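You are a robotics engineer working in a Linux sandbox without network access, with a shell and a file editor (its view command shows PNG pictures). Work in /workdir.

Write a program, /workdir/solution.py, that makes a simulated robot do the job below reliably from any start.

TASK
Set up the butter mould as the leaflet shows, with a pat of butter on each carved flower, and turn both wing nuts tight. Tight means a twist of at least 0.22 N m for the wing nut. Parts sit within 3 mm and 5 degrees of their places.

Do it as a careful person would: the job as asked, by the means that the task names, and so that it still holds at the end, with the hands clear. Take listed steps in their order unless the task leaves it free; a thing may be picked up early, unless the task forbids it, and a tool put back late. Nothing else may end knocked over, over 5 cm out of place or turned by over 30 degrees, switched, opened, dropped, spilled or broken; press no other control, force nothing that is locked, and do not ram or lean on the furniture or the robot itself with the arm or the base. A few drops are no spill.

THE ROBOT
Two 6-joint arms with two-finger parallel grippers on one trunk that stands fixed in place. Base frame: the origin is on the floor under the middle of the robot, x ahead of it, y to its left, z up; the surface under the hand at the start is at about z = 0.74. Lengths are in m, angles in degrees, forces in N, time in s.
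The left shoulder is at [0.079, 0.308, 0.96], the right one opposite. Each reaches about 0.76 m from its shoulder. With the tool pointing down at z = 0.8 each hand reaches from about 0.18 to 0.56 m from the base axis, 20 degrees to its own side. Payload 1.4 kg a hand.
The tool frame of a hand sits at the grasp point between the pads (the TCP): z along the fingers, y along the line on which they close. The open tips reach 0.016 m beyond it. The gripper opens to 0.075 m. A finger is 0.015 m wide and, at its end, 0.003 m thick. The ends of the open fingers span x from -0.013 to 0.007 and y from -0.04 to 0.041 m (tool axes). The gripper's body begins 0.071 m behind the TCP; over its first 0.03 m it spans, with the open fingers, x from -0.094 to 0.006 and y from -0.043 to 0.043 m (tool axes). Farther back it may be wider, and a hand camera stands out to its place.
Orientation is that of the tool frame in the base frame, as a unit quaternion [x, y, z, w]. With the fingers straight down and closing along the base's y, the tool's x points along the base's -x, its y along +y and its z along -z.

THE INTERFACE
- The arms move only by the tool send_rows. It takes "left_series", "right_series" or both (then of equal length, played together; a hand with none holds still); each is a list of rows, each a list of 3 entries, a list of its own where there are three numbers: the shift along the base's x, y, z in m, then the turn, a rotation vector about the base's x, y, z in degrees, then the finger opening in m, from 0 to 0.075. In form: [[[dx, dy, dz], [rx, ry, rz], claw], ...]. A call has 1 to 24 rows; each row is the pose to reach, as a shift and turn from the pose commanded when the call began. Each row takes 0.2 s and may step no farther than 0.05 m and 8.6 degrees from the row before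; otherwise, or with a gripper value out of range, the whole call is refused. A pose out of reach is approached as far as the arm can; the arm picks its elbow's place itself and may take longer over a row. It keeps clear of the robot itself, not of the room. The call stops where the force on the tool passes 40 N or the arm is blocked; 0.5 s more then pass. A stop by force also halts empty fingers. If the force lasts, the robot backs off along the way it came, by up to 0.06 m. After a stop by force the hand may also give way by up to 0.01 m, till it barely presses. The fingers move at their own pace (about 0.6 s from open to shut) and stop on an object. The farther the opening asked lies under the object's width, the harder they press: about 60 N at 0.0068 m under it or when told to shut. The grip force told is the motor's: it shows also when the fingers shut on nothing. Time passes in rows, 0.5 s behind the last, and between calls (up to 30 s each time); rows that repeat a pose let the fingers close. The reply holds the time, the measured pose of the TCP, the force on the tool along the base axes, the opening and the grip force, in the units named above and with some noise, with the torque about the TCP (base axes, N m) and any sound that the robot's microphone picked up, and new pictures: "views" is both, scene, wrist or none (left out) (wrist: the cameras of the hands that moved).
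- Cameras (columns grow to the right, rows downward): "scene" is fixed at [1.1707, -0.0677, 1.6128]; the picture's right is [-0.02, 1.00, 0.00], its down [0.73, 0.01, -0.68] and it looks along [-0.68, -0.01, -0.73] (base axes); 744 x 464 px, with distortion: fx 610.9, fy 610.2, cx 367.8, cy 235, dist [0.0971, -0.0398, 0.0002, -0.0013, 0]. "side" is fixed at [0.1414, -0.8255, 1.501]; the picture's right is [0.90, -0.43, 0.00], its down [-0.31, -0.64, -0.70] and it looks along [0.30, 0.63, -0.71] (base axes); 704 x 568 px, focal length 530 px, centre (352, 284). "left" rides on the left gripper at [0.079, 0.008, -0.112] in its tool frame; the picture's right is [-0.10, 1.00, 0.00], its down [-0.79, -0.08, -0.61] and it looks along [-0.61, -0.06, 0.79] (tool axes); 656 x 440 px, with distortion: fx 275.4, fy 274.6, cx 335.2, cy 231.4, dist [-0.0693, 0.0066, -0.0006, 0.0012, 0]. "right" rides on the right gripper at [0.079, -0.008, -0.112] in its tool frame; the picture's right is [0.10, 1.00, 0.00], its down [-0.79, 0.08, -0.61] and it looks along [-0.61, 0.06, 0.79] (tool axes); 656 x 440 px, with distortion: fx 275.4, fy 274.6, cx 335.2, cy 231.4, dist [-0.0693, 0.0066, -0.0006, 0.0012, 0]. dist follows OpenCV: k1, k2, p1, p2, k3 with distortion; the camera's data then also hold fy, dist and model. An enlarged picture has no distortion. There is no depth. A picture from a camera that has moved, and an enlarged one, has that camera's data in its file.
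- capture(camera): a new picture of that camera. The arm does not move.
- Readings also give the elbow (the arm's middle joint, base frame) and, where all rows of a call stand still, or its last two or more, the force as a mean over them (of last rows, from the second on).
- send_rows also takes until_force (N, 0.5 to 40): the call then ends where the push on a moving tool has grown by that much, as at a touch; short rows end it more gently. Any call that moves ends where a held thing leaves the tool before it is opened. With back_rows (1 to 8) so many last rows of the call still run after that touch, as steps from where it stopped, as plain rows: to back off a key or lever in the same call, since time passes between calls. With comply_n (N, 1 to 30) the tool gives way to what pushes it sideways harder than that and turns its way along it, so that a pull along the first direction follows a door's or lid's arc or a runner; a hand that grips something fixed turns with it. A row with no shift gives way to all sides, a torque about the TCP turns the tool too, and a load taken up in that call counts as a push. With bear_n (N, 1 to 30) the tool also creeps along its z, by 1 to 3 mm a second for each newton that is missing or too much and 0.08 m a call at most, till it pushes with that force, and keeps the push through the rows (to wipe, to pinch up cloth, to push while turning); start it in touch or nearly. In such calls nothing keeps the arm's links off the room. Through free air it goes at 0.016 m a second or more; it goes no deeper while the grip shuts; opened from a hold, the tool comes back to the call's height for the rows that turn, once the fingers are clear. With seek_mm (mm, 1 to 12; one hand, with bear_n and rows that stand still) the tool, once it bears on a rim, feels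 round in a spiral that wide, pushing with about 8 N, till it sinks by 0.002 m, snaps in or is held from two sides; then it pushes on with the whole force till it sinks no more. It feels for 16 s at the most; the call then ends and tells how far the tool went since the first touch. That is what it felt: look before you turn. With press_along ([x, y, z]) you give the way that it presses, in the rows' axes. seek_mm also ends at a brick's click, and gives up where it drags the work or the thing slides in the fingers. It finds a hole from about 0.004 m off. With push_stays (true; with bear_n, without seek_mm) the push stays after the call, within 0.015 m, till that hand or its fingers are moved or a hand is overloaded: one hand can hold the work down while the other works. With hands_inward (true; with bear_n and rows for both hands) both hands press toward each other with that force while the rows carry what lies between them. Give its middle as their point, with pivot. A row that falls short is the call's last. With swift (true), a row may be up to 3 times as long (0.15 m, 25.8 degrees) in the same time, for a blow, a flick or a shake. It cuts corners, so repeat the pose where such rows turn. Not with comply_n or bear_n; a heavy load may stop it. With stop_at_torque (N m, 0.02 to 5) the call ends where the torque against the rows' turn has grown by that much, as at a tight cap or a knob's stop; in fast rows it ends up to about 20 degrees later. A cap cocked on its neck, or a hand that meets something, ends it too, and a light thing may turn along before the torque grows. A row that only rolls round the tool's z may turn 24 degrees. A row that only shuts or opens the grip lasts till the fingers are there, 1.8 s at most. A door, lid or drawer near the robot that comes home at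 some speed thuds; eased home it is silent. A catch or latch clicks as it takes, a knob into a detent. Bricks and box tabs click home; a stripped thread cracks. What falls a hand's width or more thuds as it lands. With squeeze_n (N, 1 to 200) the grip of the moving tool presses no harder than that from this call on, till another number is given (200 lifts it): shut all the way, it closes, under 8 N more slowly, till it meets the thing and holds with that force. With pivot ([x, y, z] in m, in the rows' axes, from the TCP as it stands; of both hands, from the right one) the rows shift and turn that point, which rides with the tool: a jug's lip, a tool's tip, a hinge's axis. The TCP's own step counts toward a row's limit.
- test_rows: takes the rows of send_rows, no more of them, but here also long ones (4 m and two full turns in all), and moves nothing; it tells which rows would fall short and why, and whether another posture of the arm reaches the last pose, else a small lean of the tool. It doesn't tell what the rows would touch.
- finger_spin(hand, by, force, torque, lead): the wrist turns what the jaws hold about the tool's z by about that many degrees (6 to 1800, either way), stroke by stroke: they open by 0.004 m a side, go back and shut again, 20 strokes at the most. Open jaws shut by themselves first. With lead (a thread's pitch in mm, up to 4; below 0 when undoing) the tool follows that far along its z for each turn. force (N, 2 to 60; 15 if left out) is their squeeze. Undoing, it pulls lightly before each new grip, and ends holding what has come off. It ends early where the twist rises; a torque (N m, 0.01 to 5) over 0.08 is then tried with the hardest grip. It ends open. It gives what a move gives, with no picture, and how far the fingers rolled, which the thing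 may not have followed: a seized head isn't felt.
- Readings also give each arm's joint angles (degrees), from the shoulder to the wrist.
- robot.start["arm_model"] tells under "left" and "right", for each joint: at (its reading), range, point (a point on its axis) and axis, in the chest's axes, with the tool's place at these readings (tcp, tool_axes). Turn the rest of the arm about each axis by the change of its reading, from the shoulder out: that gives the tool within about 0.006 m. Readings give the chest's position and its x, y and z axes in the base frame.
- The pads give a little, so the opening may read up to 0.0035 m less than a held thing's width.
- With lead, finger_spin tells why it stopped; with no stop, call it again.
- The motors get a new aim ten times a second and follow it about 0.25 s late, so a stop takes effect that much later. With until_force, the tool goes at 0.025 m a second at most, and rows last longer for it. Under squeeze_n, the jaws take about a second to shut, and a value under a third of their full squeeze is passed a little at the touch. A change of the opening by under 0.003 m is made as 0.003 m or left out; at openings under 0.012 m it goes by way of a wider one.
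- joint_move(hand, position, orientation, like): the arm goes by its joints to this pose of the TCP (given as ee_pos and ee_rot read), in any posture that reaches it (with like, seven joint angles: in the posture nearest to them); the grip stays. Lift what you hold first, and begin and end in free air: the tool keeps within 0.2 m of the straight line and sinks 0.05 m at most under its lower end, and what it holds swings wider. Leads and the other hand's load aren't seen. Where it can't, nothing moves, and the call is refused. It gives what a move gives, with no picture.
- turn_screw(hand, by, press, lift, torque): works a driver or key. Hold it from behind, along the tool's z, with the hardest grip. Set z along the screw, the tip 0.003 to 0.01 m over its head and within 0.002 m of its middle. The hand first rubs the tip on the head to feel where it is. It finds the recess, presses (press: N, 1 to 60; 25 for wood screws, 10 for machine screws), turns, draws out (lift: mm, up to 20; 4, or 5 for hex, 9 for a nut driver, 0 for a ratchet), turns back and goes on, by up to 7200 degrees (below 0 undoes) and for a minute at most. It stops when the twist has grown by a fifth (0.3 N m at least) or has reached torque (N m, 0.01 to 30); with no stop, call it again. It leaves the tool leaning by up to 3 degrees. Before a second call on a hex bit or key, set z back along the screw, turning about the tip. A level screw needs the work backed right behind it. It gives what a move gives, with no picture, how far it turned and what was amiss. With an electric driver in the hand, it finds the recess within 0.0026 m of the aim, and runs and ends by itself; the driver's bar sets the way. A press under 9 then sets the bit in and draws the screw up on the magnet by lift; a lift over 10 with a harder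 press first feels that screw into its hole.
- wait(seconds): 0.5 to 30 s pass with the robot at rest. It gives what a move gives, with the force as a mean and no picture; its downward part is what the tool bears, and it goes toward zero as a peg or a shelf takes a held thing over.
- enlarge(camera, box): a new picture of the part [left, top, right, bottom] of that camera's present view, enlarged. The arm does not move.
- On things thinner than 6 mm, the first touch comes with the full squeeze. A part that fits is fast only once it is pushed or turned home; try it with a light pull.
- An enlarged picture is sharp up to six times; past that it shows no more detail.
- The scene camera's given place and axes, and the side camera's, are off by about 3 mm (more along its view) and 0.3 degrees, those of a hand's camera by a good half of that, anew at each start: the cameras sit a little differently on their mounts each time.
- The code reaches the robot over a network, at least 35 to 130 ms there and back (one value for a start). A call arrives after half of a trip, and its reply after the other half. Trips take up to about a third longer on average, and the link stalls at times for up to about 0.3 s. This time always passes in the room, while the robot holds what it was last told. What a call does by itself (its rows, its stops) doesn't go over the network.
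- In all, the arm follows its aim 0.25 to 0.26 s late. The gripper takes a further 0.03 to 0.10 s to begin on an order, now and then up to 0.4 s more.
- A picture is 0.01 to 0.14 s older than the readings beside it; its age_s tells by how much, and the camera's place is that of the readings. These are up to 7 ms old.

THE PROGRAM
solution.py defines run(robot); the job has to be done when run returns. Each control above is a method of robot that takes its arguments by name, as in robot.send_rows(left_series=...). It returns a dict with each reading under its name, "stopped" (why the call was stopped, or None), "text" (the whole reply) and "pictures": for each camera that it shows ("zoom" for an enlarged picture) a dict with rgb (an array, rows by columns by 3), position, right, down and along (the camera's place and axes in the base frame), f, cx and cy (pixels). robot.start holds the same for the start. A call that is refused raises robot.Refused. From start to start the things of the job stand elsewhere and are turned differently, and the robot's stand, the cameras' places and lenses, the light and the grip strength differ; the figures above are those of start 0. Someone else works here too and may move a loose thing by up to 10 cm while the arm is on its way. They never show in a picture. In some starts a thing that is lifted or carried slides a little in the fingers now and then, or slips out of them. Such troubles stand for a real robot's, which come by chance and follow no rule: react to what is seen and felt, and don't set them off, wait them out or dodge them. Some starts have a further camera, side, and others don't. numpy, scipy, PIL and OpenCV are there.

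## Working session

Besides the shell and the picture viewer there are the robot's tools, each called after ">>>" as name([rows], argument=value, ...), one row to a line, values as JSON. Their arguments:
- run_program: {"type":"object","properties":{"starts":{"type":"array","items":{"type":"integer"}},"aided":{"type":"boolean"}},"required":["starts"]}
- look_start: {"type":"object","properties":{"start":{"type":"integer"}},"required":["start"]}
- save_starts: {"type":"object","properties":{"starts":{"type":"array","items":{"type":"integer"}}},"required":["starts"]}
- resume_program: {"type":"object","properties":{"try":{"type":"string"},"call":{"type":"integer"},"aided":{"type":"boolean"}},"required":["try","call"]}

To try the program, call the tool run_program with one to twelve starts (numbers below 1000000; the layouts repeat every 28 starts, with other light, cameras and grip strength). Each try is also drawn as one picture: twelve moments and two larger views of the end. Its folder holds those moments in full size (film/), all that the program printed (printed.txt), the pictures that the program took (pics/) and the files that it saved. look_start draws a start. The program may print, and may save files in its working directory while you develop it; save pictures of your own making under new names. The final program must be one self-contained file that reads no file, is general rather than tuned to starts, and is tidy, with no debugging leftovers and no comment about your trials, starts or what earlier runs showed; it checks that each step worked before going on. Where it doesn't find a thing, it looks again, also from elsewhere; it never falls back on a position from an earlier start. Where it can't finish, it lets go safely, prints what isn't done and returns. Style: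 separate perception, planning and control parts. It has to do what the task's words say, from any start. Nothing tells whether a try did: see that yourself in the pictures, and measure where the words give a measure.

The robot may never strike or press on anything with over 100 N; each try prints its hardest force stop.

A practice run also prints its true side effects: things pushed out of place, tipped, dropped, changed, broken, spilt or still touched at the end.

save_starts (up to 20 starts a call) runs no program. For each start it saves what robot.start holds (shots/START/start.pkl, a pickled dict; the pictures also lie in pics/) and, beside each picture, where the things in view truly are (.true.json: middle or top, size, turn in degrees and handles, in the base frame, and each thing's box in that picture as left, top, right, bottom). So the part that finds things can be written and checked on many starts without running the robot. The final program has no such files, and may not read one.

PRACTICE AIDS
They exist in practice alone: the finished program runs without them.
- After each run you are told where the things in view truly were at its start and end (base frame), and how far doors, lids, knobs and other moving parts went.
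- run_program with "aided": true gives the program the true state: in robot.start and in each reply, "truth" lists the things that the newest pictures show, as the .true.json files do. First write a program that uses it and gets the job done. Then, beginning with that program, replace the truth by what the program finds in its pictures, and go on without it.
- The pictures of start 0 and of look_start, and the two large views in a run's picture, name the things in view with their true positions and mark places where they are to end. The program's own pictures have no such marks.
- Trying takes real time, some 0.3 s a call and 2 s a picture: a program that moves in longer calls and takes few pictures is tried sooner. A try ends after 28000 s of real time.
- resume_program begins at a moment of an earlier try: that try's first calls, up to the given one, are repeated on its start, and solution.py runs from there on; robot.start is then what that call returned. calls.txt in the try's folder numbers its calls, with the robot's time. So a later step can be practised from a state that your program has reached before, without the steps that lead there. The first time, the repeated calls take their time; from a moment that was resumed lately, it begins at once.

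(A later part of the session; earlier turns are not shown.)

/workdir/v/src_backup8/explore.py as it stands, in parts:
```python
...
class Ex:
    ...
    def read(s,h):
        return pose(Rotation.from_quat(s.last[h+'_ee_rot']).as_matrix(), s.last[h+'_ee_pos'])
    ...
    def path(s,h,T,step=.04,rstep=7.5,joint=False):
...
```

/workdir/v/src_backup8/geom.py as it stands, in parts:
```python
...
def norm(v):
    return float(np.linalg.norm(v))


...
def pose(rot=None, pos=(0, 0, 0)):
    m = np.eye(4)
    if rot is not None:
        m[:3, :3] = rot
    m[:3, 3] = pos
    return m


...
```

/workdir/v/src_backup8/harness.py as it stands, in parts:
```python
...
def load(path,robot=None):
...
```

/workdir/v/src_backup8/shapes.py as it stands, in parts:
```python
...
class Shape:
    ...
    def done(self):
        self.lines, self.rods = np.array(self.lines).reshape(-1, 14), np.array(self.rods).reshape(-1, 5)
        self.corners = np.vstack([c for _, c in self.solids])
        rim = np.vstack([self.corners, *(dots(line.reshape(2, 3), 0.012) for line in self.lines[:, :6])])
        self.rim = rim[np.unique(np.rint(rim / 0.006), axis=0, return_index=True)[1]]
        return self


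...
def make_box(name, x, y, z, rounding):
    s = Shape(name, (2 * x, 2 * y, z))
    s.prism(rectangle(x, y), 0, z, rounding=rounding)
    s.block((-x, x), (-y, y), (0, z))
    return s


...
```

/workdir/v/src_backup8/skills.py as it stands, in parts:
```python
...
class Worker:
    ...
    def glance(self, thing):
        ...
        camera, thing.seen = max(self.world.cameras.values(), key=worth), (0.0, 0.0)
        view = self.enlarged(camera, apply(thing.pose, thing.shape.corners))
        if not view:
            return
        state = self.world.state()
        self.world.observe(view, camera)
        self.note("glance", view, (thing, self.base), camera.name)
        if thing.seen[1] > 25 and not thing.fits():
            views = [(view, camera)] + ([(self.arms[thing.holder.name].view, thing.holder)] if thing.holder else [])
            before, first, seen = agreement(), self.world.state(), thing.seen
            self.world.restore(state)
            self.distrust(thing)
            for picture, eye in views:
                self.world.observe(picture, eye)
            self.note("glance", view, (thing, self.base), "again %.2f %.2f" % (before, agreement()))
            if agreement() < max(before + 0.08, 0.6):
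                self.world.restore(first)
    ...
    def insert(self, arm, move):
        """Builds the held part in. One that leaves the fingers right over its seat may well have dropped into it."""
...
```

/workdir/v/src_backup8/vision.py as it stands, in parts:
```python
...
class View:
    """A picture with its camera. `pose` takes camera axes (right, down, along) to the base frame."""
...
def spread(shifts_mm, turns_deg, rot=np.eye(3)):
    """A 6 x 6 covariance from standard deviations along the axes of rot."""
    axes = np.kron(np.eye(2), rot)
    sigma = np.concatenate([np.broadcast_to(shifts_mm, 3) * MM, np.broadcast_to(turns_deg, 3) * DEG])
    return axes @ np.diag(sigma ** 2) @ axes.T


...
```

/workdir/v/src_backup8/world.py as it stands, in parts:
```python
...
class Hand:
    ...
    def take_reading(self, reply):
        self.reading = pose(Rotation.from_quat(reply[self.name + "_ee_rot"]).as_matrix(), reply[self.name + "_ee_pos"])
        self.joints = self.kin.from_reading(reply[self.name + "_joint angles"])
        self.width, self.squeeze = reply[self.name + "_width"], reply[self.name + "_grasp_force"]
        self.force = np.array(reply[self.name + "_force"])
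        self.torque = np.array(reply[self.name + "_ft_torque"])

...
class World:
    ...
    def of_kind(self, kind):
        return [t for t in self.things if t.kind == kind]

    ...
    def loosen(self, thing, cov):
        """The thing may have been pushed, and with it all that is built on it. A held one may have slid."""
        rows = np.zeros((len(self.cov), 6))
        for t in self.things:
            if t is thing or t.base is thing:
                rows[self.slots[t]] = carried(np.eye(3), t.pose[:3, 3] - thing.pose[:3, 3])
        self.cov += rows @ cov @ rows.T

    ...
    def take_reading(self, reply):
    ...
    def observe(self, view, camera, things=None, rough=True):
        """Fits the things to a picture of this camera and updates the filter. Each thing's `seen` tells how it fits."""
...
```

```bash
cd /workdir && sed -i 's/self.arms\[thing.holder.name\].view/self.arms[thing.holder].view/' src/skills.py && cat t_but4.py; cat t_truth.py; python - <<'E'
import pickle,glob
for run,a,b in (('064_start31',168,173),('064_start38',200,205),('064_start38',213,220),('064_start38',233,238),('064_start35',224,228),('064_start35',288,293)):
    print(run)
    for n in range(a,b):
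        k,kw,r=pickle.load(open(f'runs/{run}/rec/{n:03d}.pkl','rb'))
        if k!='send_rows': print(n,k); continue
        s=kw.get('right_series') or kw.get('left_series')
        tr=[(t['centre'],t['tilt']) for t in r.get('truth') or [] if t['name']=='butter pat']
        print(n,len(s),'%.1f'%(s[-1][2]*1e3),kw.get('squeeze_n'),'w %.1f'%(r['right_width']*1e3),'g',r['right_grasp_force'],'z %.3f'%r['right_ee_pos'][2],r['stopped'] and r['stopped'][:40],tr)
E
```

```text
import sys,glob,pickle,re,os
for d in sorted(glob.glob('runs/0[3-9]*_start*')):
    if not os.path.exists(d+'/log.txt') or not os.path.exists(d+'/rec'): continue
    L=open(d+'/log.txt').read().split('\n'); cur=None
    for l in L:
        if '=== move' in l: cur=l if 'butter' in l else None
        m=re.match(r'\[(\d+) .*\] width (\S+) (\S+)',l)
        if m and cur:
            n=int(m[1]); h='left' if ' left ' in cur else 'right'; out=[]
            for k in range(n,n+7):
                try: kk,kw,r=pickle.load(open(f'{d}/rec/{k:03d}.pkl','rb'))
                except FileNotFoundError: break
                if h+'_width' in r: out.append('%.1f/%.1f'%(r[h+'_width']*1000,r[h+'_grasp_force']))
            kk,kw,r=pickle.load(open(f'{d}/rec/{n:03d}.pkl','rb')); r0=pickle.load(open(f'{d}/rec/{n-1:03d}.pkl','rb'))[2]
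            print(d[5:],n,h[0],m[3],'dt %.1f'%(r['clock']-r0['clock']),' '.join(out))
import sys,pickle,os,numpy as np
d,name,a,b=sys.argv[1],sys.argv[2],int(sys.argv[3]),int(sys.argv[4]); last=None
for n in range(a,b+1):
    k,kw,r=pickle.load(open(f'runs/{d}/rec/{n:03d}.pkl','rb'))
    tr=[(np.round(np.array(t['centre'])*1000).astype(int).tolist(),t['yaw'],t['tilt']) for t in (r.get('truth') or []) if name in t['name']]
    hs=[h for h in('left','right') if h+'_series' in kw]
    print(n,k[:4],*['%s rows %d %s w%.1f F%s'%(h[0],len(kw[h+'_series']),np.round(np.array(r[h+'_ee_pos'])*1000).astype(int),r[h+'_width']*1000,np.round(r[h+'_force']).astype(int)) for h in hs],tr if r['pictures'] and tr!=last else '')
    if r['pictures']: last=tr
064_start31
168 4 61.0 None w 61.2 g 0.1 z 0.779 None [([0.366, -0.286, 0.762], 0), ([0.365, -0.372, 0.762], 0)]
169 2 61.0 None w 61.2 g 0.0 z 0.779 None [([0.366, -0.286, 0.762], 0), ([0.365, -0.372, 0.762], 0)]
170 1 41.5 6 w 41.0 g 8.8 z 0.780 None [([0.366, -0.286, 0.762], 0), ([0.364, -0.372, 0.762], 0)]
171 5 41.5 None w 41.0 g 8.6 z 0.780 stopped in row 1 (right hand): the held  [([0.366, -0.286, 0.762], 0), ([0.363, -0.372, 0.762], 1)]
172 7 41.5 None w 41.0 g 8.9 z 0.820 None [([0.366, -0.286, 0.762], 0), ([0.363, -0.372, 0.802], 1)]
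064_start38
200 4 61.0 None w 61.2 g 0.0 z 0.782 None [([0.401, -0.21, 0.762], 0), ([0.404, -0.296, 0.762], 0)]
201 2 61.0 None w 61.2 g 0.1 z 0.782 None [([0.401, -0.21, 0.762], 0), ([0.404, -0.296, 0.762], 0)]
202 1 41.5 6 w 41.4 g 9.2 z 0.782 None [([0.401, -0.21, 0.762], 0), ([0.404, -0.295, 0.762], 0)]
203 5 41.5 None w 41.4 g 0.1 z 0.781 stopped in row 1 (right hand): the held  [([0.401, -0.21, 0.762], 0), ([0.404, -0.295, 0.762], 0)]
204 2 53.4 None w 53.6 g 0.1 z 0.783 None [([0.401, -0.21, 0.762], 0), ([0.404, -0.295, 0.762], 0)]
064_start38
213 1 41.5 6 w 41.4 g 6.6 z 0.779 None [([0.401, -0.211, 0.762], 0), ([0.404, -0.295, 0.762], 0)]
214 5 41.5 None w 41.4 g 6.8 z 0.807 None [([0.4, -0.21, 0.789], 0), ([0.404, -0.295, 0.762], 0)]
215 21 41.5 None w 41.4 g 7.1 z 0.868 None [([0.383, 0.003, 0.848], 2), ([0.404, -0.295, 0.762], 0)]
216 3 41.5 None w 41.4 g 6.6 z 0.862 None [([0.384, 0.005, 0.842], 1), ([0.404, -0.295, 0.762], 0)]
217 enlarge
218 3 41.5 None w 41.4 g 6.7 z 0.853 None [([0.384, 0.004, 0.833], 1), ([0.404, -0.295, 0.762], 0)]
219 2 41.5 None w 41.4 g 7.1 z 0.852 None [([0.383, 0.003, 0.831], 2), ([0.404, -0.295, 0.762], 0)]
064_start38
233 2 61.0 None w 60.4 g 0.1 z 0.785 None [([0.381, 0.004, 0.79], 0), ([0.404, -0.295, 0.762], 0)]
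234 2 61.0 None w 60.4 g 0.1 z 0.785 None [([0.381, 0.004, 0.79], 0), ([0.404, -0.295, 0.762], 0)]
235 1 41.5 6 w 42.6 g 0.0 z 0.786 None [([0.381, 0.004, 0.79], 0), ([0.404, -0.296, 0.762], 0)]
236 5 41.5 None w 42.6 g 0.1 z 0.814 None [([0.381, 0.004, 0.79], 0), ([0.404, -0.296, 0.762], 0)]
237 2 54.6 None w 54.3 g 0.0 z 0.815 None [([0.381, 0.004, 0.79], 0), ([0.404, -0.296, 0.762], 0)]
064_start35
224 4 61.0 None w 60.5 g 0.0 z 0.779 None [([0.479, -0.291, 0.762], 0), ([0.468, -0.376, 0.762], 0)]
225 2 61.0 None w 60.5 g 0.1 z 0.780 None [([0.479, -0.291, 0.762], 0), ([0.468, -0.376, 0.762], 0)]
226 2 61.0 None w 60.5 g 0.0 z 0.780 None [([0.479, -0.291, 0.762], 0), ([0.468, -0.376, 0.762], 0)]
227 1 41.5 6 w 42.1 g 4.3 z 0.781 None [([0.479, -0.291, 0.762], 0), ([0.468, -0.376, 0.762], 0)]
064_start35
288 4 61.0 None w 59.8 g 0.1 z 0.803 None [([0.381, -0.098, 0.79], 0), ([0.468, -0.376, 0.762], 0)]
289 5 61.0 None w 59.8 g 0.0 z 0.782 None [([0.381, -0.098, 0.79], 0), ([0.468, -0.376, 0.762], 0)]
290 1 41.5 6 w 40.7 g 0.0 z 0.781 None [([0.381, -0.098, 0.79], 0), ([0.468, -0.376, 0.762], 0)]
291 5 41.5 None w 40.7 g 0.0 z 0.811 None [([0.381, -0.098, 0.79], 0), ([0.468, -0.376, 0.762], 0)]
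292 2 52.7 None w 52.7 g 0.0 z 0.812 None [([0.381, -0.098, 0.79], 0), ([0.468, -0.376, 0.762], 0)]
```

```bash
cd /workdir && python t_but4.py | awk '{ if ($1!=p) {c=0}; p=$1; if (c++<6) print }' | cut -c1-130; grep -l "broken" runs/*/printed.txt runs/*/*.txt 2>/dev/null | sort -u | head; ls runs/064_start38
```

```text
039_start0 230 r 44.0 dt 2.3 42.4/4.0 42.2/3.9 42.2/3.7 42.2/3.9 42.2/4.4 42.2/3.4
039_start0 246 r 44.0 dt 2.1 40.6/11.0 39.8/8.1 39.8/7.9 39.8/8.0 39.8/7.4 39.8/8.0
039_start11 199 r 44.0 dt 2.1 41.6/6.2 41.6/5.8 41.6/6.0 41.6/6.8 41.6/6.3 41.6/6.0
039_start11 214 r 44.0 dt 2.0 41.8/5.6 41.8/5.2 41.8/5.2 41.8/5.3 41.8/4.9 41.8/5.1
039_start17 188 r 44.0 dt 2.6 41.4/6.7 41.4/6.5 41.4/6.9 41.4/7.2 41.4/7.0 41.4/7.2
039_start17 203 r 44.0 dt 2.0 42.1/4.6 42.1/4.2 42.1/4.3 42.1/4.4 42.1/4.3 42.1/4.6
039_start5 269 r 44.0 dt 2.7 42.7/2.7 42.7/2.2 42.7/2.3 42.7/2.3 42.7/2.6 42.7/2.9
039_start5 283 r 44.0 dt 2.1 42.4/3.5 42.4/3.6 42.4/3.0 42.4/3.1 42.4/3.4 42.4/3.8
042_start13 229 r 44.0 dt 1.8 41.6/6.1 41.6/6.4 41.6/6.0 41.6/6.2 41.6/6.3 41.6/5.9
042_start13 245 r 44.0 dt 2.0 42.0/4.8 42.0/4.6 42.0/4.9 42.0/4.8 42.0/5.4 42.0/4.6
042_start16 219 r 44.0 dt 2.2 41.6/6.1 41.6/6.6 41.6/6.3 41.6/7.0 41.6/6.2 41.6/6.4
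042_start16 233 r 44.0 dt 2.4 42.1/3.1 42.1/4.0 42.1/3.7 42.1/4.1 42.1/3.6 42.1/3.8
042_start4 202 l 44.0 dt 2.2 41.3/7.3 41.3/6.4 41.3/7.0 41.3/6.8 41.3/6.6 41.3/7.1
042_start4 217 l 44.0 dt 2.0 42.0/4.1 42.0/4.0 42.0/3.5 42.0/4.1 42.0/4.4 42.0/4.2
059_start18 280 r 44.0 dt 2.5 42.5/2.6 42.5/3.2 42.5/3.3 42.5/3.0 42.5/2.7 42.5/2.9
059_start18 294 r 44.0 dt 2.3 42.2/4.0 42.2/4.2 42.2/4.2 42.2/3.8 42.2/3.6 42.2/4.3
061_start13 254 r 44.0 dt 2.0 42.5/3.0 42.5/2.8 42.5/2.5 42.5/3.5 42.5/2.8 42.5/3.2
061_start13 268 r 44.0 dt 2.3 42.2/4.2 42.2/3.8 42.2/4.5 42.2/4.0 42.2/3.9 42.2/4.3
061_start18 225 r 44.0 dt 2.1 41.4/6.4 41.4/7.1 41.4/7.4 41.4/7.0 41.4/7.1 41.4/7.1
061_start18 239 r 44.0 dt 2.1 42.9/2.3 37.7/3.9 37.7/7.7 37.7/7.3 37.7/7.6 37.7/7.4
061_start19 248 r 44.0 dt 2.1 42.6/3.3 42.6/2.9 42.6/3.2 42.6/2.6 42.6/3.0 42.6/3.0
061_start19 264 r 64.0 dt 1.4 60.8/5.1 60.8/5.7 60.8/5.8 60.8/5.2 60.8/5.3 60.8/5.4
061_start4 202 l 44.0 dt 2.3 41.3/7.2 41.3/7.2 41.3/7.4 41.3/7.6 41.3/7.1 41.3/6.7
061_start4 217 l 44.0 dt 2.0 40.6/11.6 38.8/7.2 38.8/6.9 38.8/7.7 38.8/7.3 38.8/7.6
062_start29 192 r 44.0 dt 2.2 42.5/2.8 42.5/2.5 42.5/3.3 42.5/3.0 42.5/3.8 42.5/2.9
062_start29 212 r 64.0 dt 1.5 61.0/4.7 61.0/4.6 61.0/4.6 61.0/4.7 61.0/4.6 61.0/4.2
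062_start30 180 r 44.0 dt 2.2 42.6/2.8 42.6/2.9 42.6/2.7 42.6/2.9 42.6/2.9 42.6/2.3
062_start30 198 r 44.0 dt 2.2 42.1/3.6 42.1/4.2 42.1/3.8 42.1/3.9 42.1/4.5 42.1/4.0
062_start40 169 r 44.0 dt 2.8 41.6/6.2 41.6/5.8 41.6/6.2 41.6/6.1 41.6/6.2 41.6/6.4
062_start40 185 r 64.0 dt 2.0 61.9/3.0 61.9/2.8 62.1/2.3 62.1/2.0 62.1/2.8 62.1/2.6
062_start43 237 r 44.0 dt 1.9 42.6/2.9 42.6/3.2 42.6/2.9 42.6/3.0 42.6/2.8 42.6/2.5
062_start43 256 r 44.0 dt 1.8 42.3/4.1 42.3/3.9 42.3/4.0 42.3/4.5 42.3/5.0 42.3/4.5
063_start19 211 r 44.0 dt 2.2 41.7/5.6 41.7/6.1 41.7/6.6 41.7/6.1 41.7/5.7 41.7/5.9
063_start19 230 r 64.0 dt 1.4 61.0/5.6 61.0/5.3 61.0/5.3 61.0/4.9 61.0/5.4 61.0/5.0
063_start34 231 r 44.0 dt 1.8 42.4/3.0 42.4/2.6 42.4/3.1 42.4/3.1 42.4/2.9 42.4/3.5
063_start34 249 r 44.0 dt 2.0 41.6/5.3 41.6/5.0 41.6/4.7 41.6/5.0 41.6/4.9 41.6/5.3
063_start36 196 r 44.0 dt 1.8 42.5/2.7 42.8/2.9 42.8/2.9 42.8/3.1 42.8/2.8 42.5/2.5
063_start36 212 r 44.0 dt 2.2 42.0/4.7 42.0/4.9 42.0/4.9 42.0/4.6 42.0/5.1 42.0/5.6
063_start4 187 l 44.0 dt 1.8 42.7/2.7 42.7/3.0 42.7/2.9 42.7/3.0 42.7/2.9 42.7/2.4
064_start31 170 r 44.0 dt 1.8 41.0/8.8 41.0/8.6 41.0/8.9 41.0/8.8 41.0/9.3 41.0/8.8
064_start31 191 r 44.0 dt 2.1 41.0/9.0 40.3/12.0 40.3/12.7 40.3/12.6 40.3/12.1 40.3/12.4
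064_start35 227 r 44.0 dt 1.9 42.1/4.3 42.1/3.6 42.1/3.9 42.1/3.5 42.1/4.0 42.1/3.9
064_start35 253 r 44.0 dt 2.0 42.3/11.7 42.1/4.9 42.1/4.0 42.1/4.3 42.1/4.1 42.1/3.8
064_start35 272 r 44.0 dt 1.9 41.6/5.9 41.6/5.8 41.6/5.7 41.6/5.4 41.6/5.9 41.6/6.1
064_start35 290 r 44.0 dt 2.1 40.7/0.0 40.7/0.0 52.7/0.0 52.7/0.2 60.7/0.1
064_start35 299 r 44.0 dt 2.3 41.6/0.1 41.6/0.0 53.6/0.1 53.6/0.1 74.7/0.0
064_start35 309 r 64.0 dt 1.6 60.5/6.4 60.5/6.2 60.5/6.8 60.5/6.2 60.5/6.2 60.5/6.1
064_start38 202 r 44.0 dt 1.8 41.4/9.2 41.4/0.1 53.6/0.1 53.6/0.0 74.5/0.0
064_start38 213 r 44.0 dt 2.4 41.4/6.6 41.4/6.8 41.4/7.1 41.4/6.6 41.4/6.7 41.4/7.1
064_start38 235 r 44.0 dt 1.8 42.6/0.0 42.6/0.1 54.3/0.0 54.3/0.1 74.5/0.1
064_start38 266 r 44.0 dt 1.8 40.3/0.1 40.3/0.0 52.4/0.1 52.4/0.0 74.9/0.0
064_start38 311 r 44.0 dt 1.8 41.4/0.5 41.0/0.0 53.2/0.0 53.2/0.1 74.9/0.1
064_start38 401 r 44.0 dt 1.9 42.9/0.5 42.9/0.1 54.7/0.1 54.7/0.1 74.9/0.0
calls.txt
ck
film
film.png
log.txt
ov
pics
printed.txt
rec
solution.py
start.pkl
```

```bash
cd /workdir && ls runs/064_start38/pics | awk -F_ '$1>=199 && $1<=240' | tr '\n' ' '; sed -n 134,147p runs/064_start38/log.txt | cut -c1-220; sed -n 196,214p runs/064_start35/log.txt | cut -c1-220; python t_truth.py 064_start35 'butter pat' 226 250
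```

```text
199_left.json 199_left.png 200_left.json 200_left.png 201_left.json 201_left.png 202_left.json 202_left.png 205_left.json 205_left.png 206_left.json 206_left.png 207_left.json 207_left.png 208_left.json 208_left.png 210_left.json 210_left.png 211_left.json 211_left.png 212_left.json 212_left.png 213_zoom.json 213_zoom.png 214_left.json 214_left.png 216_left.json 216_left.png 217_left.json 217_left.png 218_left.json 218_left.png 220_left.json 220_left.png 221_left.json 221_left.png 222_left.json 222_left.png 223_left.json 223_left.png 225_left.json 225_left.png 227_left.json 227_left.png 228_left.json 228_left.png 229_zoom.json 229_zoom.png 230_left.json 230_left.png 231_left.json 231_left.png 232_left.json 232_left.png 233_left.json 233_left.png 235_left.json 235_left.png 237_right.json 237_right.png 239_right.json 239_right.png 240_right.json 240_right.png [196 472s] === move butter pat right cost 0.0 lean 10 w 44 [396.3 -297.4 747.1] -> [374.9 4.7 798.2] True 
[201 483s] grasp miss [0.7 -0.1 1.1] [-0.0 -0.2 -0.1]
[202 485s] width 41.4 44.0
  [203] STOP stopped in row 1 (right hand): the held thing left the tool; the commanded pose is now the measured one
  [203] > stopped in row 1 (right hand): the held thing left the tool; the commanded pose is now the measured one
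[203] TROUBLE the part has left the fingers
CK 203 580s real 88s cpu
Trouble: the part has left the fingers
[206 489s] spot butter pat was [396.0 -297.9 740.0] ('q 0.44 share 0.79', '[436.9 -286.9 793.3]', 17, 88) [([0.401, -0.21, 0.762], 2.0, 0), ([0.404, -0.295, 0.762], 2.0, 0)]
[207 489s] spot butter pat was [396.0 -297.9 740.0] ('q 0.37 share 0.57', '[384.3 -271.6 770.4]', 2, 90) [([0.401, -0.21, 0.762], 2.0, 0), ([0.404, -0.295, 0.762], 2.0, 0)]
[208 495s] spot butter pat was [396.0 -297.9 740.0] ('q 0.73 share 0.99', '[372.1 -214.9 808.1]', -145, 96) [([0.401, -0.21, 0.762], 2.0, 0), ([0.404, -0.295, 0.762], 2.0, 0)]
[209 498s] spot butter pat was [396.0 -297.9 740.0] ('q 0.91 share 0.55', '[396.8 -297.9 747.0]', 2, 1) [([0.401, -0.21, 0.762], 2.0, 0), ([0.404, -0.295, 0.762], 2.0, 0)]
CK 209 596s real 94s cpu
[209 498s] === move butter pat right cost 0.0 lean 10 w 44 [393.3 -210.8 747.1] -> [374.7 4.7 798.1] True 
[239 563s] tilt 0.15
CK 241 656s real 98s cpu
[241 566s] === move butter pat right cost 0.0 lean 10 w 44 [462.1 -374.2 746.9] -> [371.1 -98.3 798.1] True 
[244 574s] grasp miss [0.9 -0.3 1.1] [-0.1 0.0 -0.2]
  [245] STOP stopped in row 1 (right hand): the held thing left the tool; the commanded pose is now the measured one
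  [245] > stopped in row 1 (right hand): the held thing left the tool; the commanded pose is now the measured one
[245] TROUBLE stopped in row 1 (right hand): the held thing left the tool; the commanded pose is now the measured one
CK 245 664s real 99s cpu
Trouble: stopped in row 1 (right hand): the held thing left the tool; the commanded pose is now the measured one
[248 580s] spot butter pat was [462.1 -374.2 746.9] ('q 0.62 share 0.47', '[461.6 -376.3 746.8]', -9, 1) [([0.444, -0.581, 0.754], -120.0, 0), ([0.468, -0.376, 0.762], -8.0, 0)]
[249 580s] spot butter pat was [462.1 -374.3 746.9] ('q 0.63 share 0.49', '[462.0 -375.7 746.6]', -8, 2) [([0.444, -0.581, 0.754], -120.0, 0), ([0.468, -0.376, 0.762], -8.0, 0)]
CK 249 673s real 103s cpu
[249 580s] === move butter pat right cost 0.1 lean 10 w 44 [439.1 -579.4 739.7] -> [371.3 -98.5 798.1] True 
[252 590s] grasp miss [-0.5 0.3 -0.9] [-0.2 0.2 -0.1]
[253 592s] width 42.3 44.0
  [254] STOP stopped in row 1 (right hand): the held thing left the tool; the commanded pose is now the measured one
  [254] > stopped in row 1 (right hand): the held thing left the tool; the commanded pose is now the measured one
[254] TROUBLE stopped in row 1 (right hand): the held thing left the tool; the commanded pose is now the measured one
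CK 254 683s real 104s cpu
226 send r rows 2 [ 478 -292  780] w60.5 F[0 0 0] 
227 send r rows 1 [ 479 -292  781] w42.1 F[0 0 0] 
228 send r rows 5 [ 476 -292  808] w42.1 F[ 0  1 -2] [([476, -292, 789], -8.0, 1), ([468, -376, 762], -8.0, 0)]
229 send r rows 21 [ 379 -100  870] w42.1 F[1 0 0] [([381, -102, 851], 90.0, 2), ([468, -376, 762], -8.0, 0)]
230 send r rows 3 [377 -99 858] w42.1 F[0 0 0] [([380, -102, 838], 90.0, 2), ([468, -376, 762], -8.0, 0)]
231 enla 
232 send r rows 7 [ 376 -100  897] w42.1 F[ 0  0 -2] 
233 send r rows 4 [376 -97 872] w42.1 F[0 0 0] [([378, -100, 852], 90.0, 2), ([468, -376, 762], -8.0, 0)]
234 send r rows 3 [376 -97 860] w42.1 F[ 0 -1 -1] [([378, -100, 840], 90.0, 2), ([468, -376, 762], -8.0, 0)]
235 enla [([378, -100, 839], 90.0, 2), ([468, -376, 762], -8.0, 0)]
236 send r rows 7 [375 -98 899] w42.1 F[ 0  0 -1] 
237 send r rows 24 [ 466 -513  920] w42.1 F[0 0 0] 
238 send r rows 10 [ 447 -586  796] w42.1 F[0 0 0] [([446, -580, 774], -120.0, 2), ([468, -376, 762], -8.0, 0)]
239 send r rows 6 [ 444 -586  776] w42.1 F[-2  1  2] 
240 send r rows 2 [ 444 -587  776] w61.2 F[0 0 0] 
241 send r rows 6 [ 444 -587  829] w61.2 F[ 5 -3 -1] [([444, -581, 754], -120.0, 0), ([468, -376, 762], -8.0, 0)]
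242 send r rows 16 [ 469 -378  832] w61.2 F[1 0 0] 
243 send r rows 4 [ 468 -377  796] w61.2 F[ 3 -1 -1] 
244 send r rows 4 [ 468 -377  781] w61.2 F[0 0 1] 
245 send r rows 1 [ 467 -377  780] w41.6 F[ 1 -1 -2] 
246 send r rows 2 [ 467 -377  779] w53.6 F[0 0 0] 
247 send r rows 7 [ 465 -376  819] w53.6 F[0 0 0] 
248 enla 
249 enla 
250 send r rows 12 [ 443 -585  828] w60.5 F[-5  2  0] 
```

```bash
cd /workdir && python - <<'E'
import pickle,cv2,numpy as np
ims=[]
for run,ns in (('064_start38',(199,201,207,209,234)),('064_start35',(244,248,249,289))):
  for n in ns:
    k,kw,r=pickle.load(open(f'runs/{run}/rec/{n:03d}.pkl','rb'))
    for c,p in r['pictures'].items():
        im=cv2.resize(p['rgb'][...,::-1],(600,402)); cv2.putText(im,f'{run} {n}',(5,20),0,.6,(0,0,255),2); ims.append(im)
while len(ims)%3: ims.append(ims[0]*0)
cv2.imwrite('/tmp/a.png',np.vstack([np.hstack(ims[i:i+3]) for i in range(0,len(ims),3)]))
for run,n in (('064_start35',245),('064_start35',253),('064_start35',254),('064_start38',202),('064_start38',203)):
    k,kw,r=pickle.load(open(f'runs/{run}/rec/{n:03d}.pkl','rb')); print(n,r['right_width'],r['right_grasp_force'],r['right_force'],r['clock'],[l for l in r['text'].split('\n') if 'sound' in l or 'hear' in l])
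E
```

```text
245 0.0416 0.0 [1.1, -1.4, -2.0] 576.4 []
253 0.0423 11.7 [1.3, -0.3, 0.4] 592.1 []
254 0.0421 4.9 [1.7, -1.6, 0.3] 592.6 []
202 0.0414 9.2 [0.4, 0.9, -1.0] 485.2 []
203 0.0414 0.1 [0.9, 0.0, -0.4] 486.3 []
```

View /tmp/a.png

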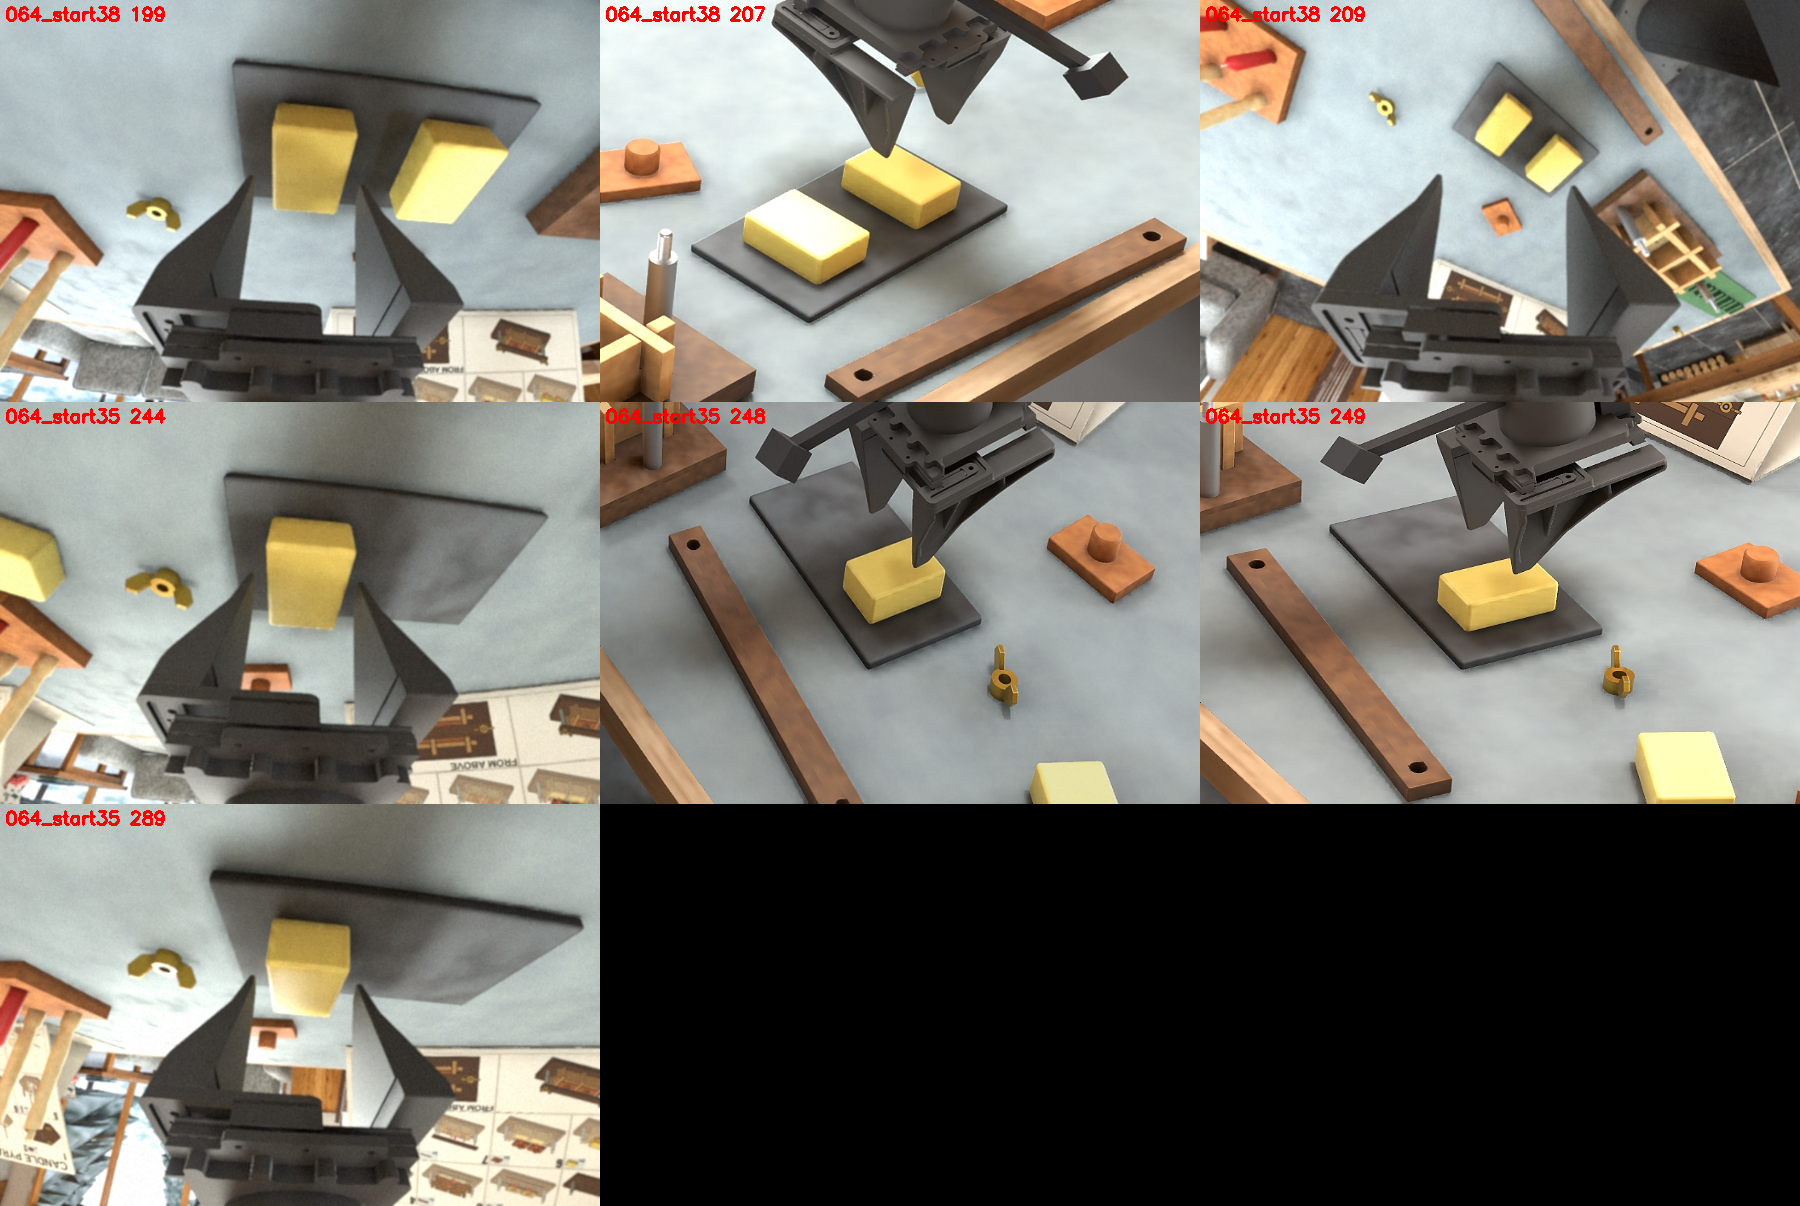

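```bash
cd /workdir && python - <<'E'
import pickle,glob,os
for d in sorted(glob.glob('runs/0[3-6]*_start*')):
    if not os.path.exists(d+'/rec') or not os.path.exists(d+'/log.txt'): continue
    fs=sorted(glob.glob(d+'/rec/*.pkl'))
    if len(fs)<180: continue
    last={};out=[]
    L=open(d+'/log.txt').read()
    if 'butter' not in L: continue
    import re
    ns=[int(x) for x in re.findall(r'\[(\d+) \d+s\] === move butter',L)]
    if not ns: continue
    seen=None
    for n in range(ns[0],min(ns[0]+110,len(fs))):
        try: k,kw,r=pickle.load(open(f'{d}/rec/{n:03d}.pkl','rb'))
        except Exception: continue
        tr=[t for t in (r.get('truth') or []) if t['name']=='butter pat']
        if len(tr)==2:
            s=[[round(x*1000) for x in t['size']] for t in tr]
            if s!=seen: out.append((n,s)); seen=s
    print(d[5:],out[:6])
E
cat runs/064_start38/printed.txt | tail -5 | cut -c1-300
```

```text
039_start0 [(225, [[64, 44, 28], [64, 44, 28]])]
039_start11 [(194, [[64, 44, 28], [64, 44, 28]])]
039_start17 [(183, [[64, 44, 28], [64, 44, 28]])]
039_start5 [(264, [[64, 44, 28], [64, 44, 28]])]
042_start13 [(223, [[64, 44, 28], [64, 44, 28]])]
042_start16 [(213, [[64, 44, 28], [64, 44, 28]])]
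042_start4 [(195, [[64, 44, 28], [64, 44, 28]])]
059_start18 [(275, [[64, 44, 28], [64, 44, 28]])]
061_start13 [(247, [[64, 44, 28], [64, 44, 28]])]
061_start18 [(220, [[64, 44, 28], [64, 44, 28]])]
061_start19 [(242, [[64, 44, 28], [64, 44, 28]])]
061_start4 [(197, [[64, 44, 28], [64, 44, 28]])]
062_start29 [(187, [[64, 44, 28], [64, 44, 28]])]
062_start30 [(175, [[64, 44, 28], [64, 44, 28]])]
062_start40 [(164, [[64, 44, 28], [64, 44, 28]])]
062_start43 [(229, [[64, 44, 28], [64, 44, 28]])]
063_start19 [(206, [[64, 44, 28], [64, 44, 28]])]
063_start34 [(225, [[64, 44, 28], [64, 44, 28]])]
063_start36 [(188, [[64, 44, 28], [64, 44, 28]])]
063_start4 [(181, [[64, 44, 28], [64, 44, 28]])]
064_start31 [(164, [[64, 44, 28], [64, 44, 28]])]
064_start35 [(220, [[64, 44, 28], [64, 44, 28]])]
064_start38 [(196, [[64, 44, 28], [64, 44, 28]])]
calls 538 troubles 31 ['STUCK too many tries have failed'] Not done: butter pat, pressing block, pressing block, press bar, wing nut, wing nut
```

```bash
cd /workdir && grep -n "def make_butter" -A14 src/shapes.py; ls runs/064_start35/ck | tr '\n' ' '; echo; ls runs/064_start38/ck | tr '\n' ' '; grep -n "^def \|^class " src/vision.py; sed -n '/^def support/,/^def /p' src/vision.py
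```

```text
100:def make_butter(squeezed=(1, 1)):
101-    return make_box("butter pat", 32 * squeezed[0], 22 * squeezed[1], 28, 2).done()
102-
103-
104-def make_block():
105-    s = make_box("pressing block", 33, 23, 10.5, 1.4)
106-    s.rod(0, 10.2, 10.5, 32, rounding=1.4)
107-    return s.done()
108-
109-
110-def make_bar():
111-    s = make_box("press bar", 135, 14, 14, 1.3)
112-    for way in (-1, 1):
113-        s.prism(circle(way * 118, 5.5), 0, 14, ribs=False, inward=True)
114-    return s.done()
012.pkl 015.pkl 018.pkl 028.pkl 033.pkl 046.pkl 058.pkl 068.pkl 080.pkl 095.pkl 113.pkl 126.pkl 140.pkl 156.pkl 171.pkl 185.pkl 205.pkl 220.pkl 231.pkl 235.pkl 241.pkl 245.pkl 249.pkl 254.pkl 258.pkl 262.pkl 267.pkl 285.pkl 291.pkl 295.pkl 300.pkl 304.pkl 310.pkl 314.pkl 318.pkl 323.pkl 335.pkl 339.pkl 344.pkl 353.pkl 357.pkl 362.pkl 372.pkl 376.pkl 385.pkl 389.pkl 397.pkl 401.pkl 408.pkl 417.pkl 424.pkl 429.pkl 440.pkl 444.pkl 449.pkl 456.pkl 459.pkl 464.pkl 469.pkl 480.pkl 484.pkl 489.pkl 497.pkl 501.pkl 510.pkl 
012.pkl 024.pkl 036.pkl 045.pkl 055.pkl 064.pkl 074.pkl 075.pkl 087.pkl 105.pkl 122.pkl 139.pkl 154.pkl 168.pkl 182.pkl 196.pkl 203.pkl 209.pkl 229.pkl 236.pkl 242.pkl 244.pkl 250.pkl 252.pkl 258.pkl 267.pkl 273.pkl 276.pkl 282.pkl 285.pkl 291.pkl 296.pkl 302.pkl 312.pkl 318.pkl 322.pkl 328.pkl 331.pkl 337.pkl 340.pkl 346.pkl 349.pkl 355.pkl 358.pkl 364.pkl 368.pkl 374.pkl 378.pkl 384.pkl 387.pkl 393.pkl 402.pkl 408.pkl 418.pkl 424.pkl 427.pkl 433.pkl 437.pkl 443.pkl 445.pkl 451.pkl 454.pkl 460.pkl 464.pkl 470.pkl 473.pkl 479.pkl 483.pkl 489.pkl 492.pkl 498.pkl 501.pkl 507.pkl 511.pkl 517.pkl 520.pkl 526.pkl 535.pkl 4:class View:
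53:class Body:
61:def hand_bodies(tool, opening):
65:def hidden(eye, pts, bodies, grow=0.0):
90:def edge_points(view, body, spacing):
126:def visible_edges(view, body, scene, hands=(), spacing=5.0):
148:def find_edges(view, e, reach):
165:def pull_rows(view, pts, normal, pivot):
173:def match(offset, strength, shifted, blur):
181:class Mover:
194:def spread(shifts_mm, turns_deg, rot=np.eye(3)):
201:def edge_maps(view, radius):
220:def search(views, bodies, mover, cov, scene=(), hands=(), tries=1500):
255:def fit(views, bodies, movers, cov, scene=(), hands=(), blurs=(3.0, 1.6, 1.0), spacing=5.0):
284:def try_out(view, mover, cov, scene, hands, tries=40):
295:def support(view, body, scene=(), hands=()):
def support(view, body, scene=(), hands=()):
    """The share of the body's visible outline that lies on an edge in the picture, and how many points that is of."""
    e = visible_edges(view, body, scene, hands, 3.0)
    weight = e["weight"] * np.where(e["rim"], 1, 0.3)
    if weight.sum() < 1:
        return 0.0, 0.0
    offset, strength = find_edges(view, e, 3)
    hit = np.minimum((strength * np.exp(-0.5 * (offset / 1.0) ** 2)).max(1) / 0.3, 1)
    return float(hit @ weight / weight.sum()), float(weight.sum())
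```

```bash
cd /workdir && cat > t_dent.py <<'E'
import sys; sys.path.insert(0,'src')
from harness import *
def measure(run,ck,n,near):
    best=[]
    for wd in np.arange(36,46.1,1):
      row=[]
      for ln,ht in ((64,28),(66,28),(66,30),(68,29)):
        job=load(f'runs/{run}/ck/{ck:03d}.pkl'); w=job.world
        k,kw,r=pickle.load(open(f'runs/{run}/rec/{n:03d}.pkl','rb')); w.take_reading(r)
        t=min(w.of_kind('butter pat'),key=lambda t:norm(t.pose[:2,3]-near)); t.lost=False
        t.shape=make_box('butter pat',ln/2,wd/2,ht,2).done(); w.loosen(t,spread((2,2,.1),(.1,.1,2)))
        h=w.hands['right']; v=View(r['pictures']['right']); w.observe(v,h); row.append('%.2f'%t.seen[0])
      print(run,n,wd,row)
measure('064_start35',241,243,(.46,-.37))
measure('064_start35',285,287,(.46,-.37))
measure('064_start38',229,231,(.4,-.29))
E
python t_dent.py
```

```text
064_start35 243 36.0 ['0.63', '0.58', '0.45', '0.43']
064_start35 243 37.0 ['0.63', '0.59', '0.45', '0.44']
064_start35 243 38.0 ['0.64', '0.60', '0.46', '0.44']
064_start35 243 39.0 ['0.64', '0.60', '0.37', '0.44']
064_start35 243 40.0 ['0.65', '0.59', '0.50', '0.46']
064_start35 243 41.0 ['0.75', '0.69', '0.57', '0.54']
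064_start35 243 42.0 ['0.79', '0.69', '0.70', '0.58']
064_start35 243 43.0 ['0.98', '0.91', '0.77', '0.77']
064_start35 243 44.0 ['1.00', '0.94', '0.76', '0.75']
064_start35 243 45.0 ['0.97', '0.92', '0.71', '0.73']
064_start35 243 46.0 ['0.91', '0.85', '0.42', '0.51']
064_start35 287 36.0 ['0.66', '0.65', '0.64', '0.49']
064_start35 287 37.0 ['0.72', '0.72', '0.68', '0.55']
064_start35 287 38.0 ['0.90', '0.83', '0.90', '0.76']
064_start35 287 39.0 ['0.99', '0.97', '0.93', '0.77']
064_start35 287 40.0 ['0.98', '0.96', '0.92', '0.77']
064_start35 287 41.0 ['0.95', '0.93', '0.83', '0.72']
064_start35 287 42.0 ['0.67', '0.72', '0.56', '0.45']
064_start35 287 43.0 ['0.58', '0.58', '0.57', '0.38']
064_start35 287 44.0 ['0.64', '0.55', '0.56', '0.43']
064_start35 287 45.0 ['0.61', '0.61', '0.56', '0.43']
064_start35 287 46.0 ['0.61', '0.59', '0.55', '0.42']
064_start38 231 36.0 ['0.84', '0.85', '0.83', '0.73']
064_start38 231 37.0 ['0.90', '0.88', '0.93', '0.81']
064_start38 231 38.0 ['0.99', '0.98', '0.92', '0.82']
064_start38 231 39.0 ['0.99', '0.98', '0.91', '0.83']
064_start38 231 40.0 ['0.95', '0.94', '0.62', '0.75']
064_start38 231 41.0 ['0.72', '0.70', '0.57', '0.50']
064_start38 231 42.0 ['0.61', '0.61', '0.58', '0.42']
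064_start38 231 43.0 ['0.61', '0.62', '0.58', '0.50']
064_start38 231 44.0 ['0.63', '0.62', '0.54', '0.49']
064_start38 231 45.0 ['0.57', '0.61', '0.57', '0.47']
064_start38 231 46.0 ['0.60', '0.61', '0.57', '0.48']
```

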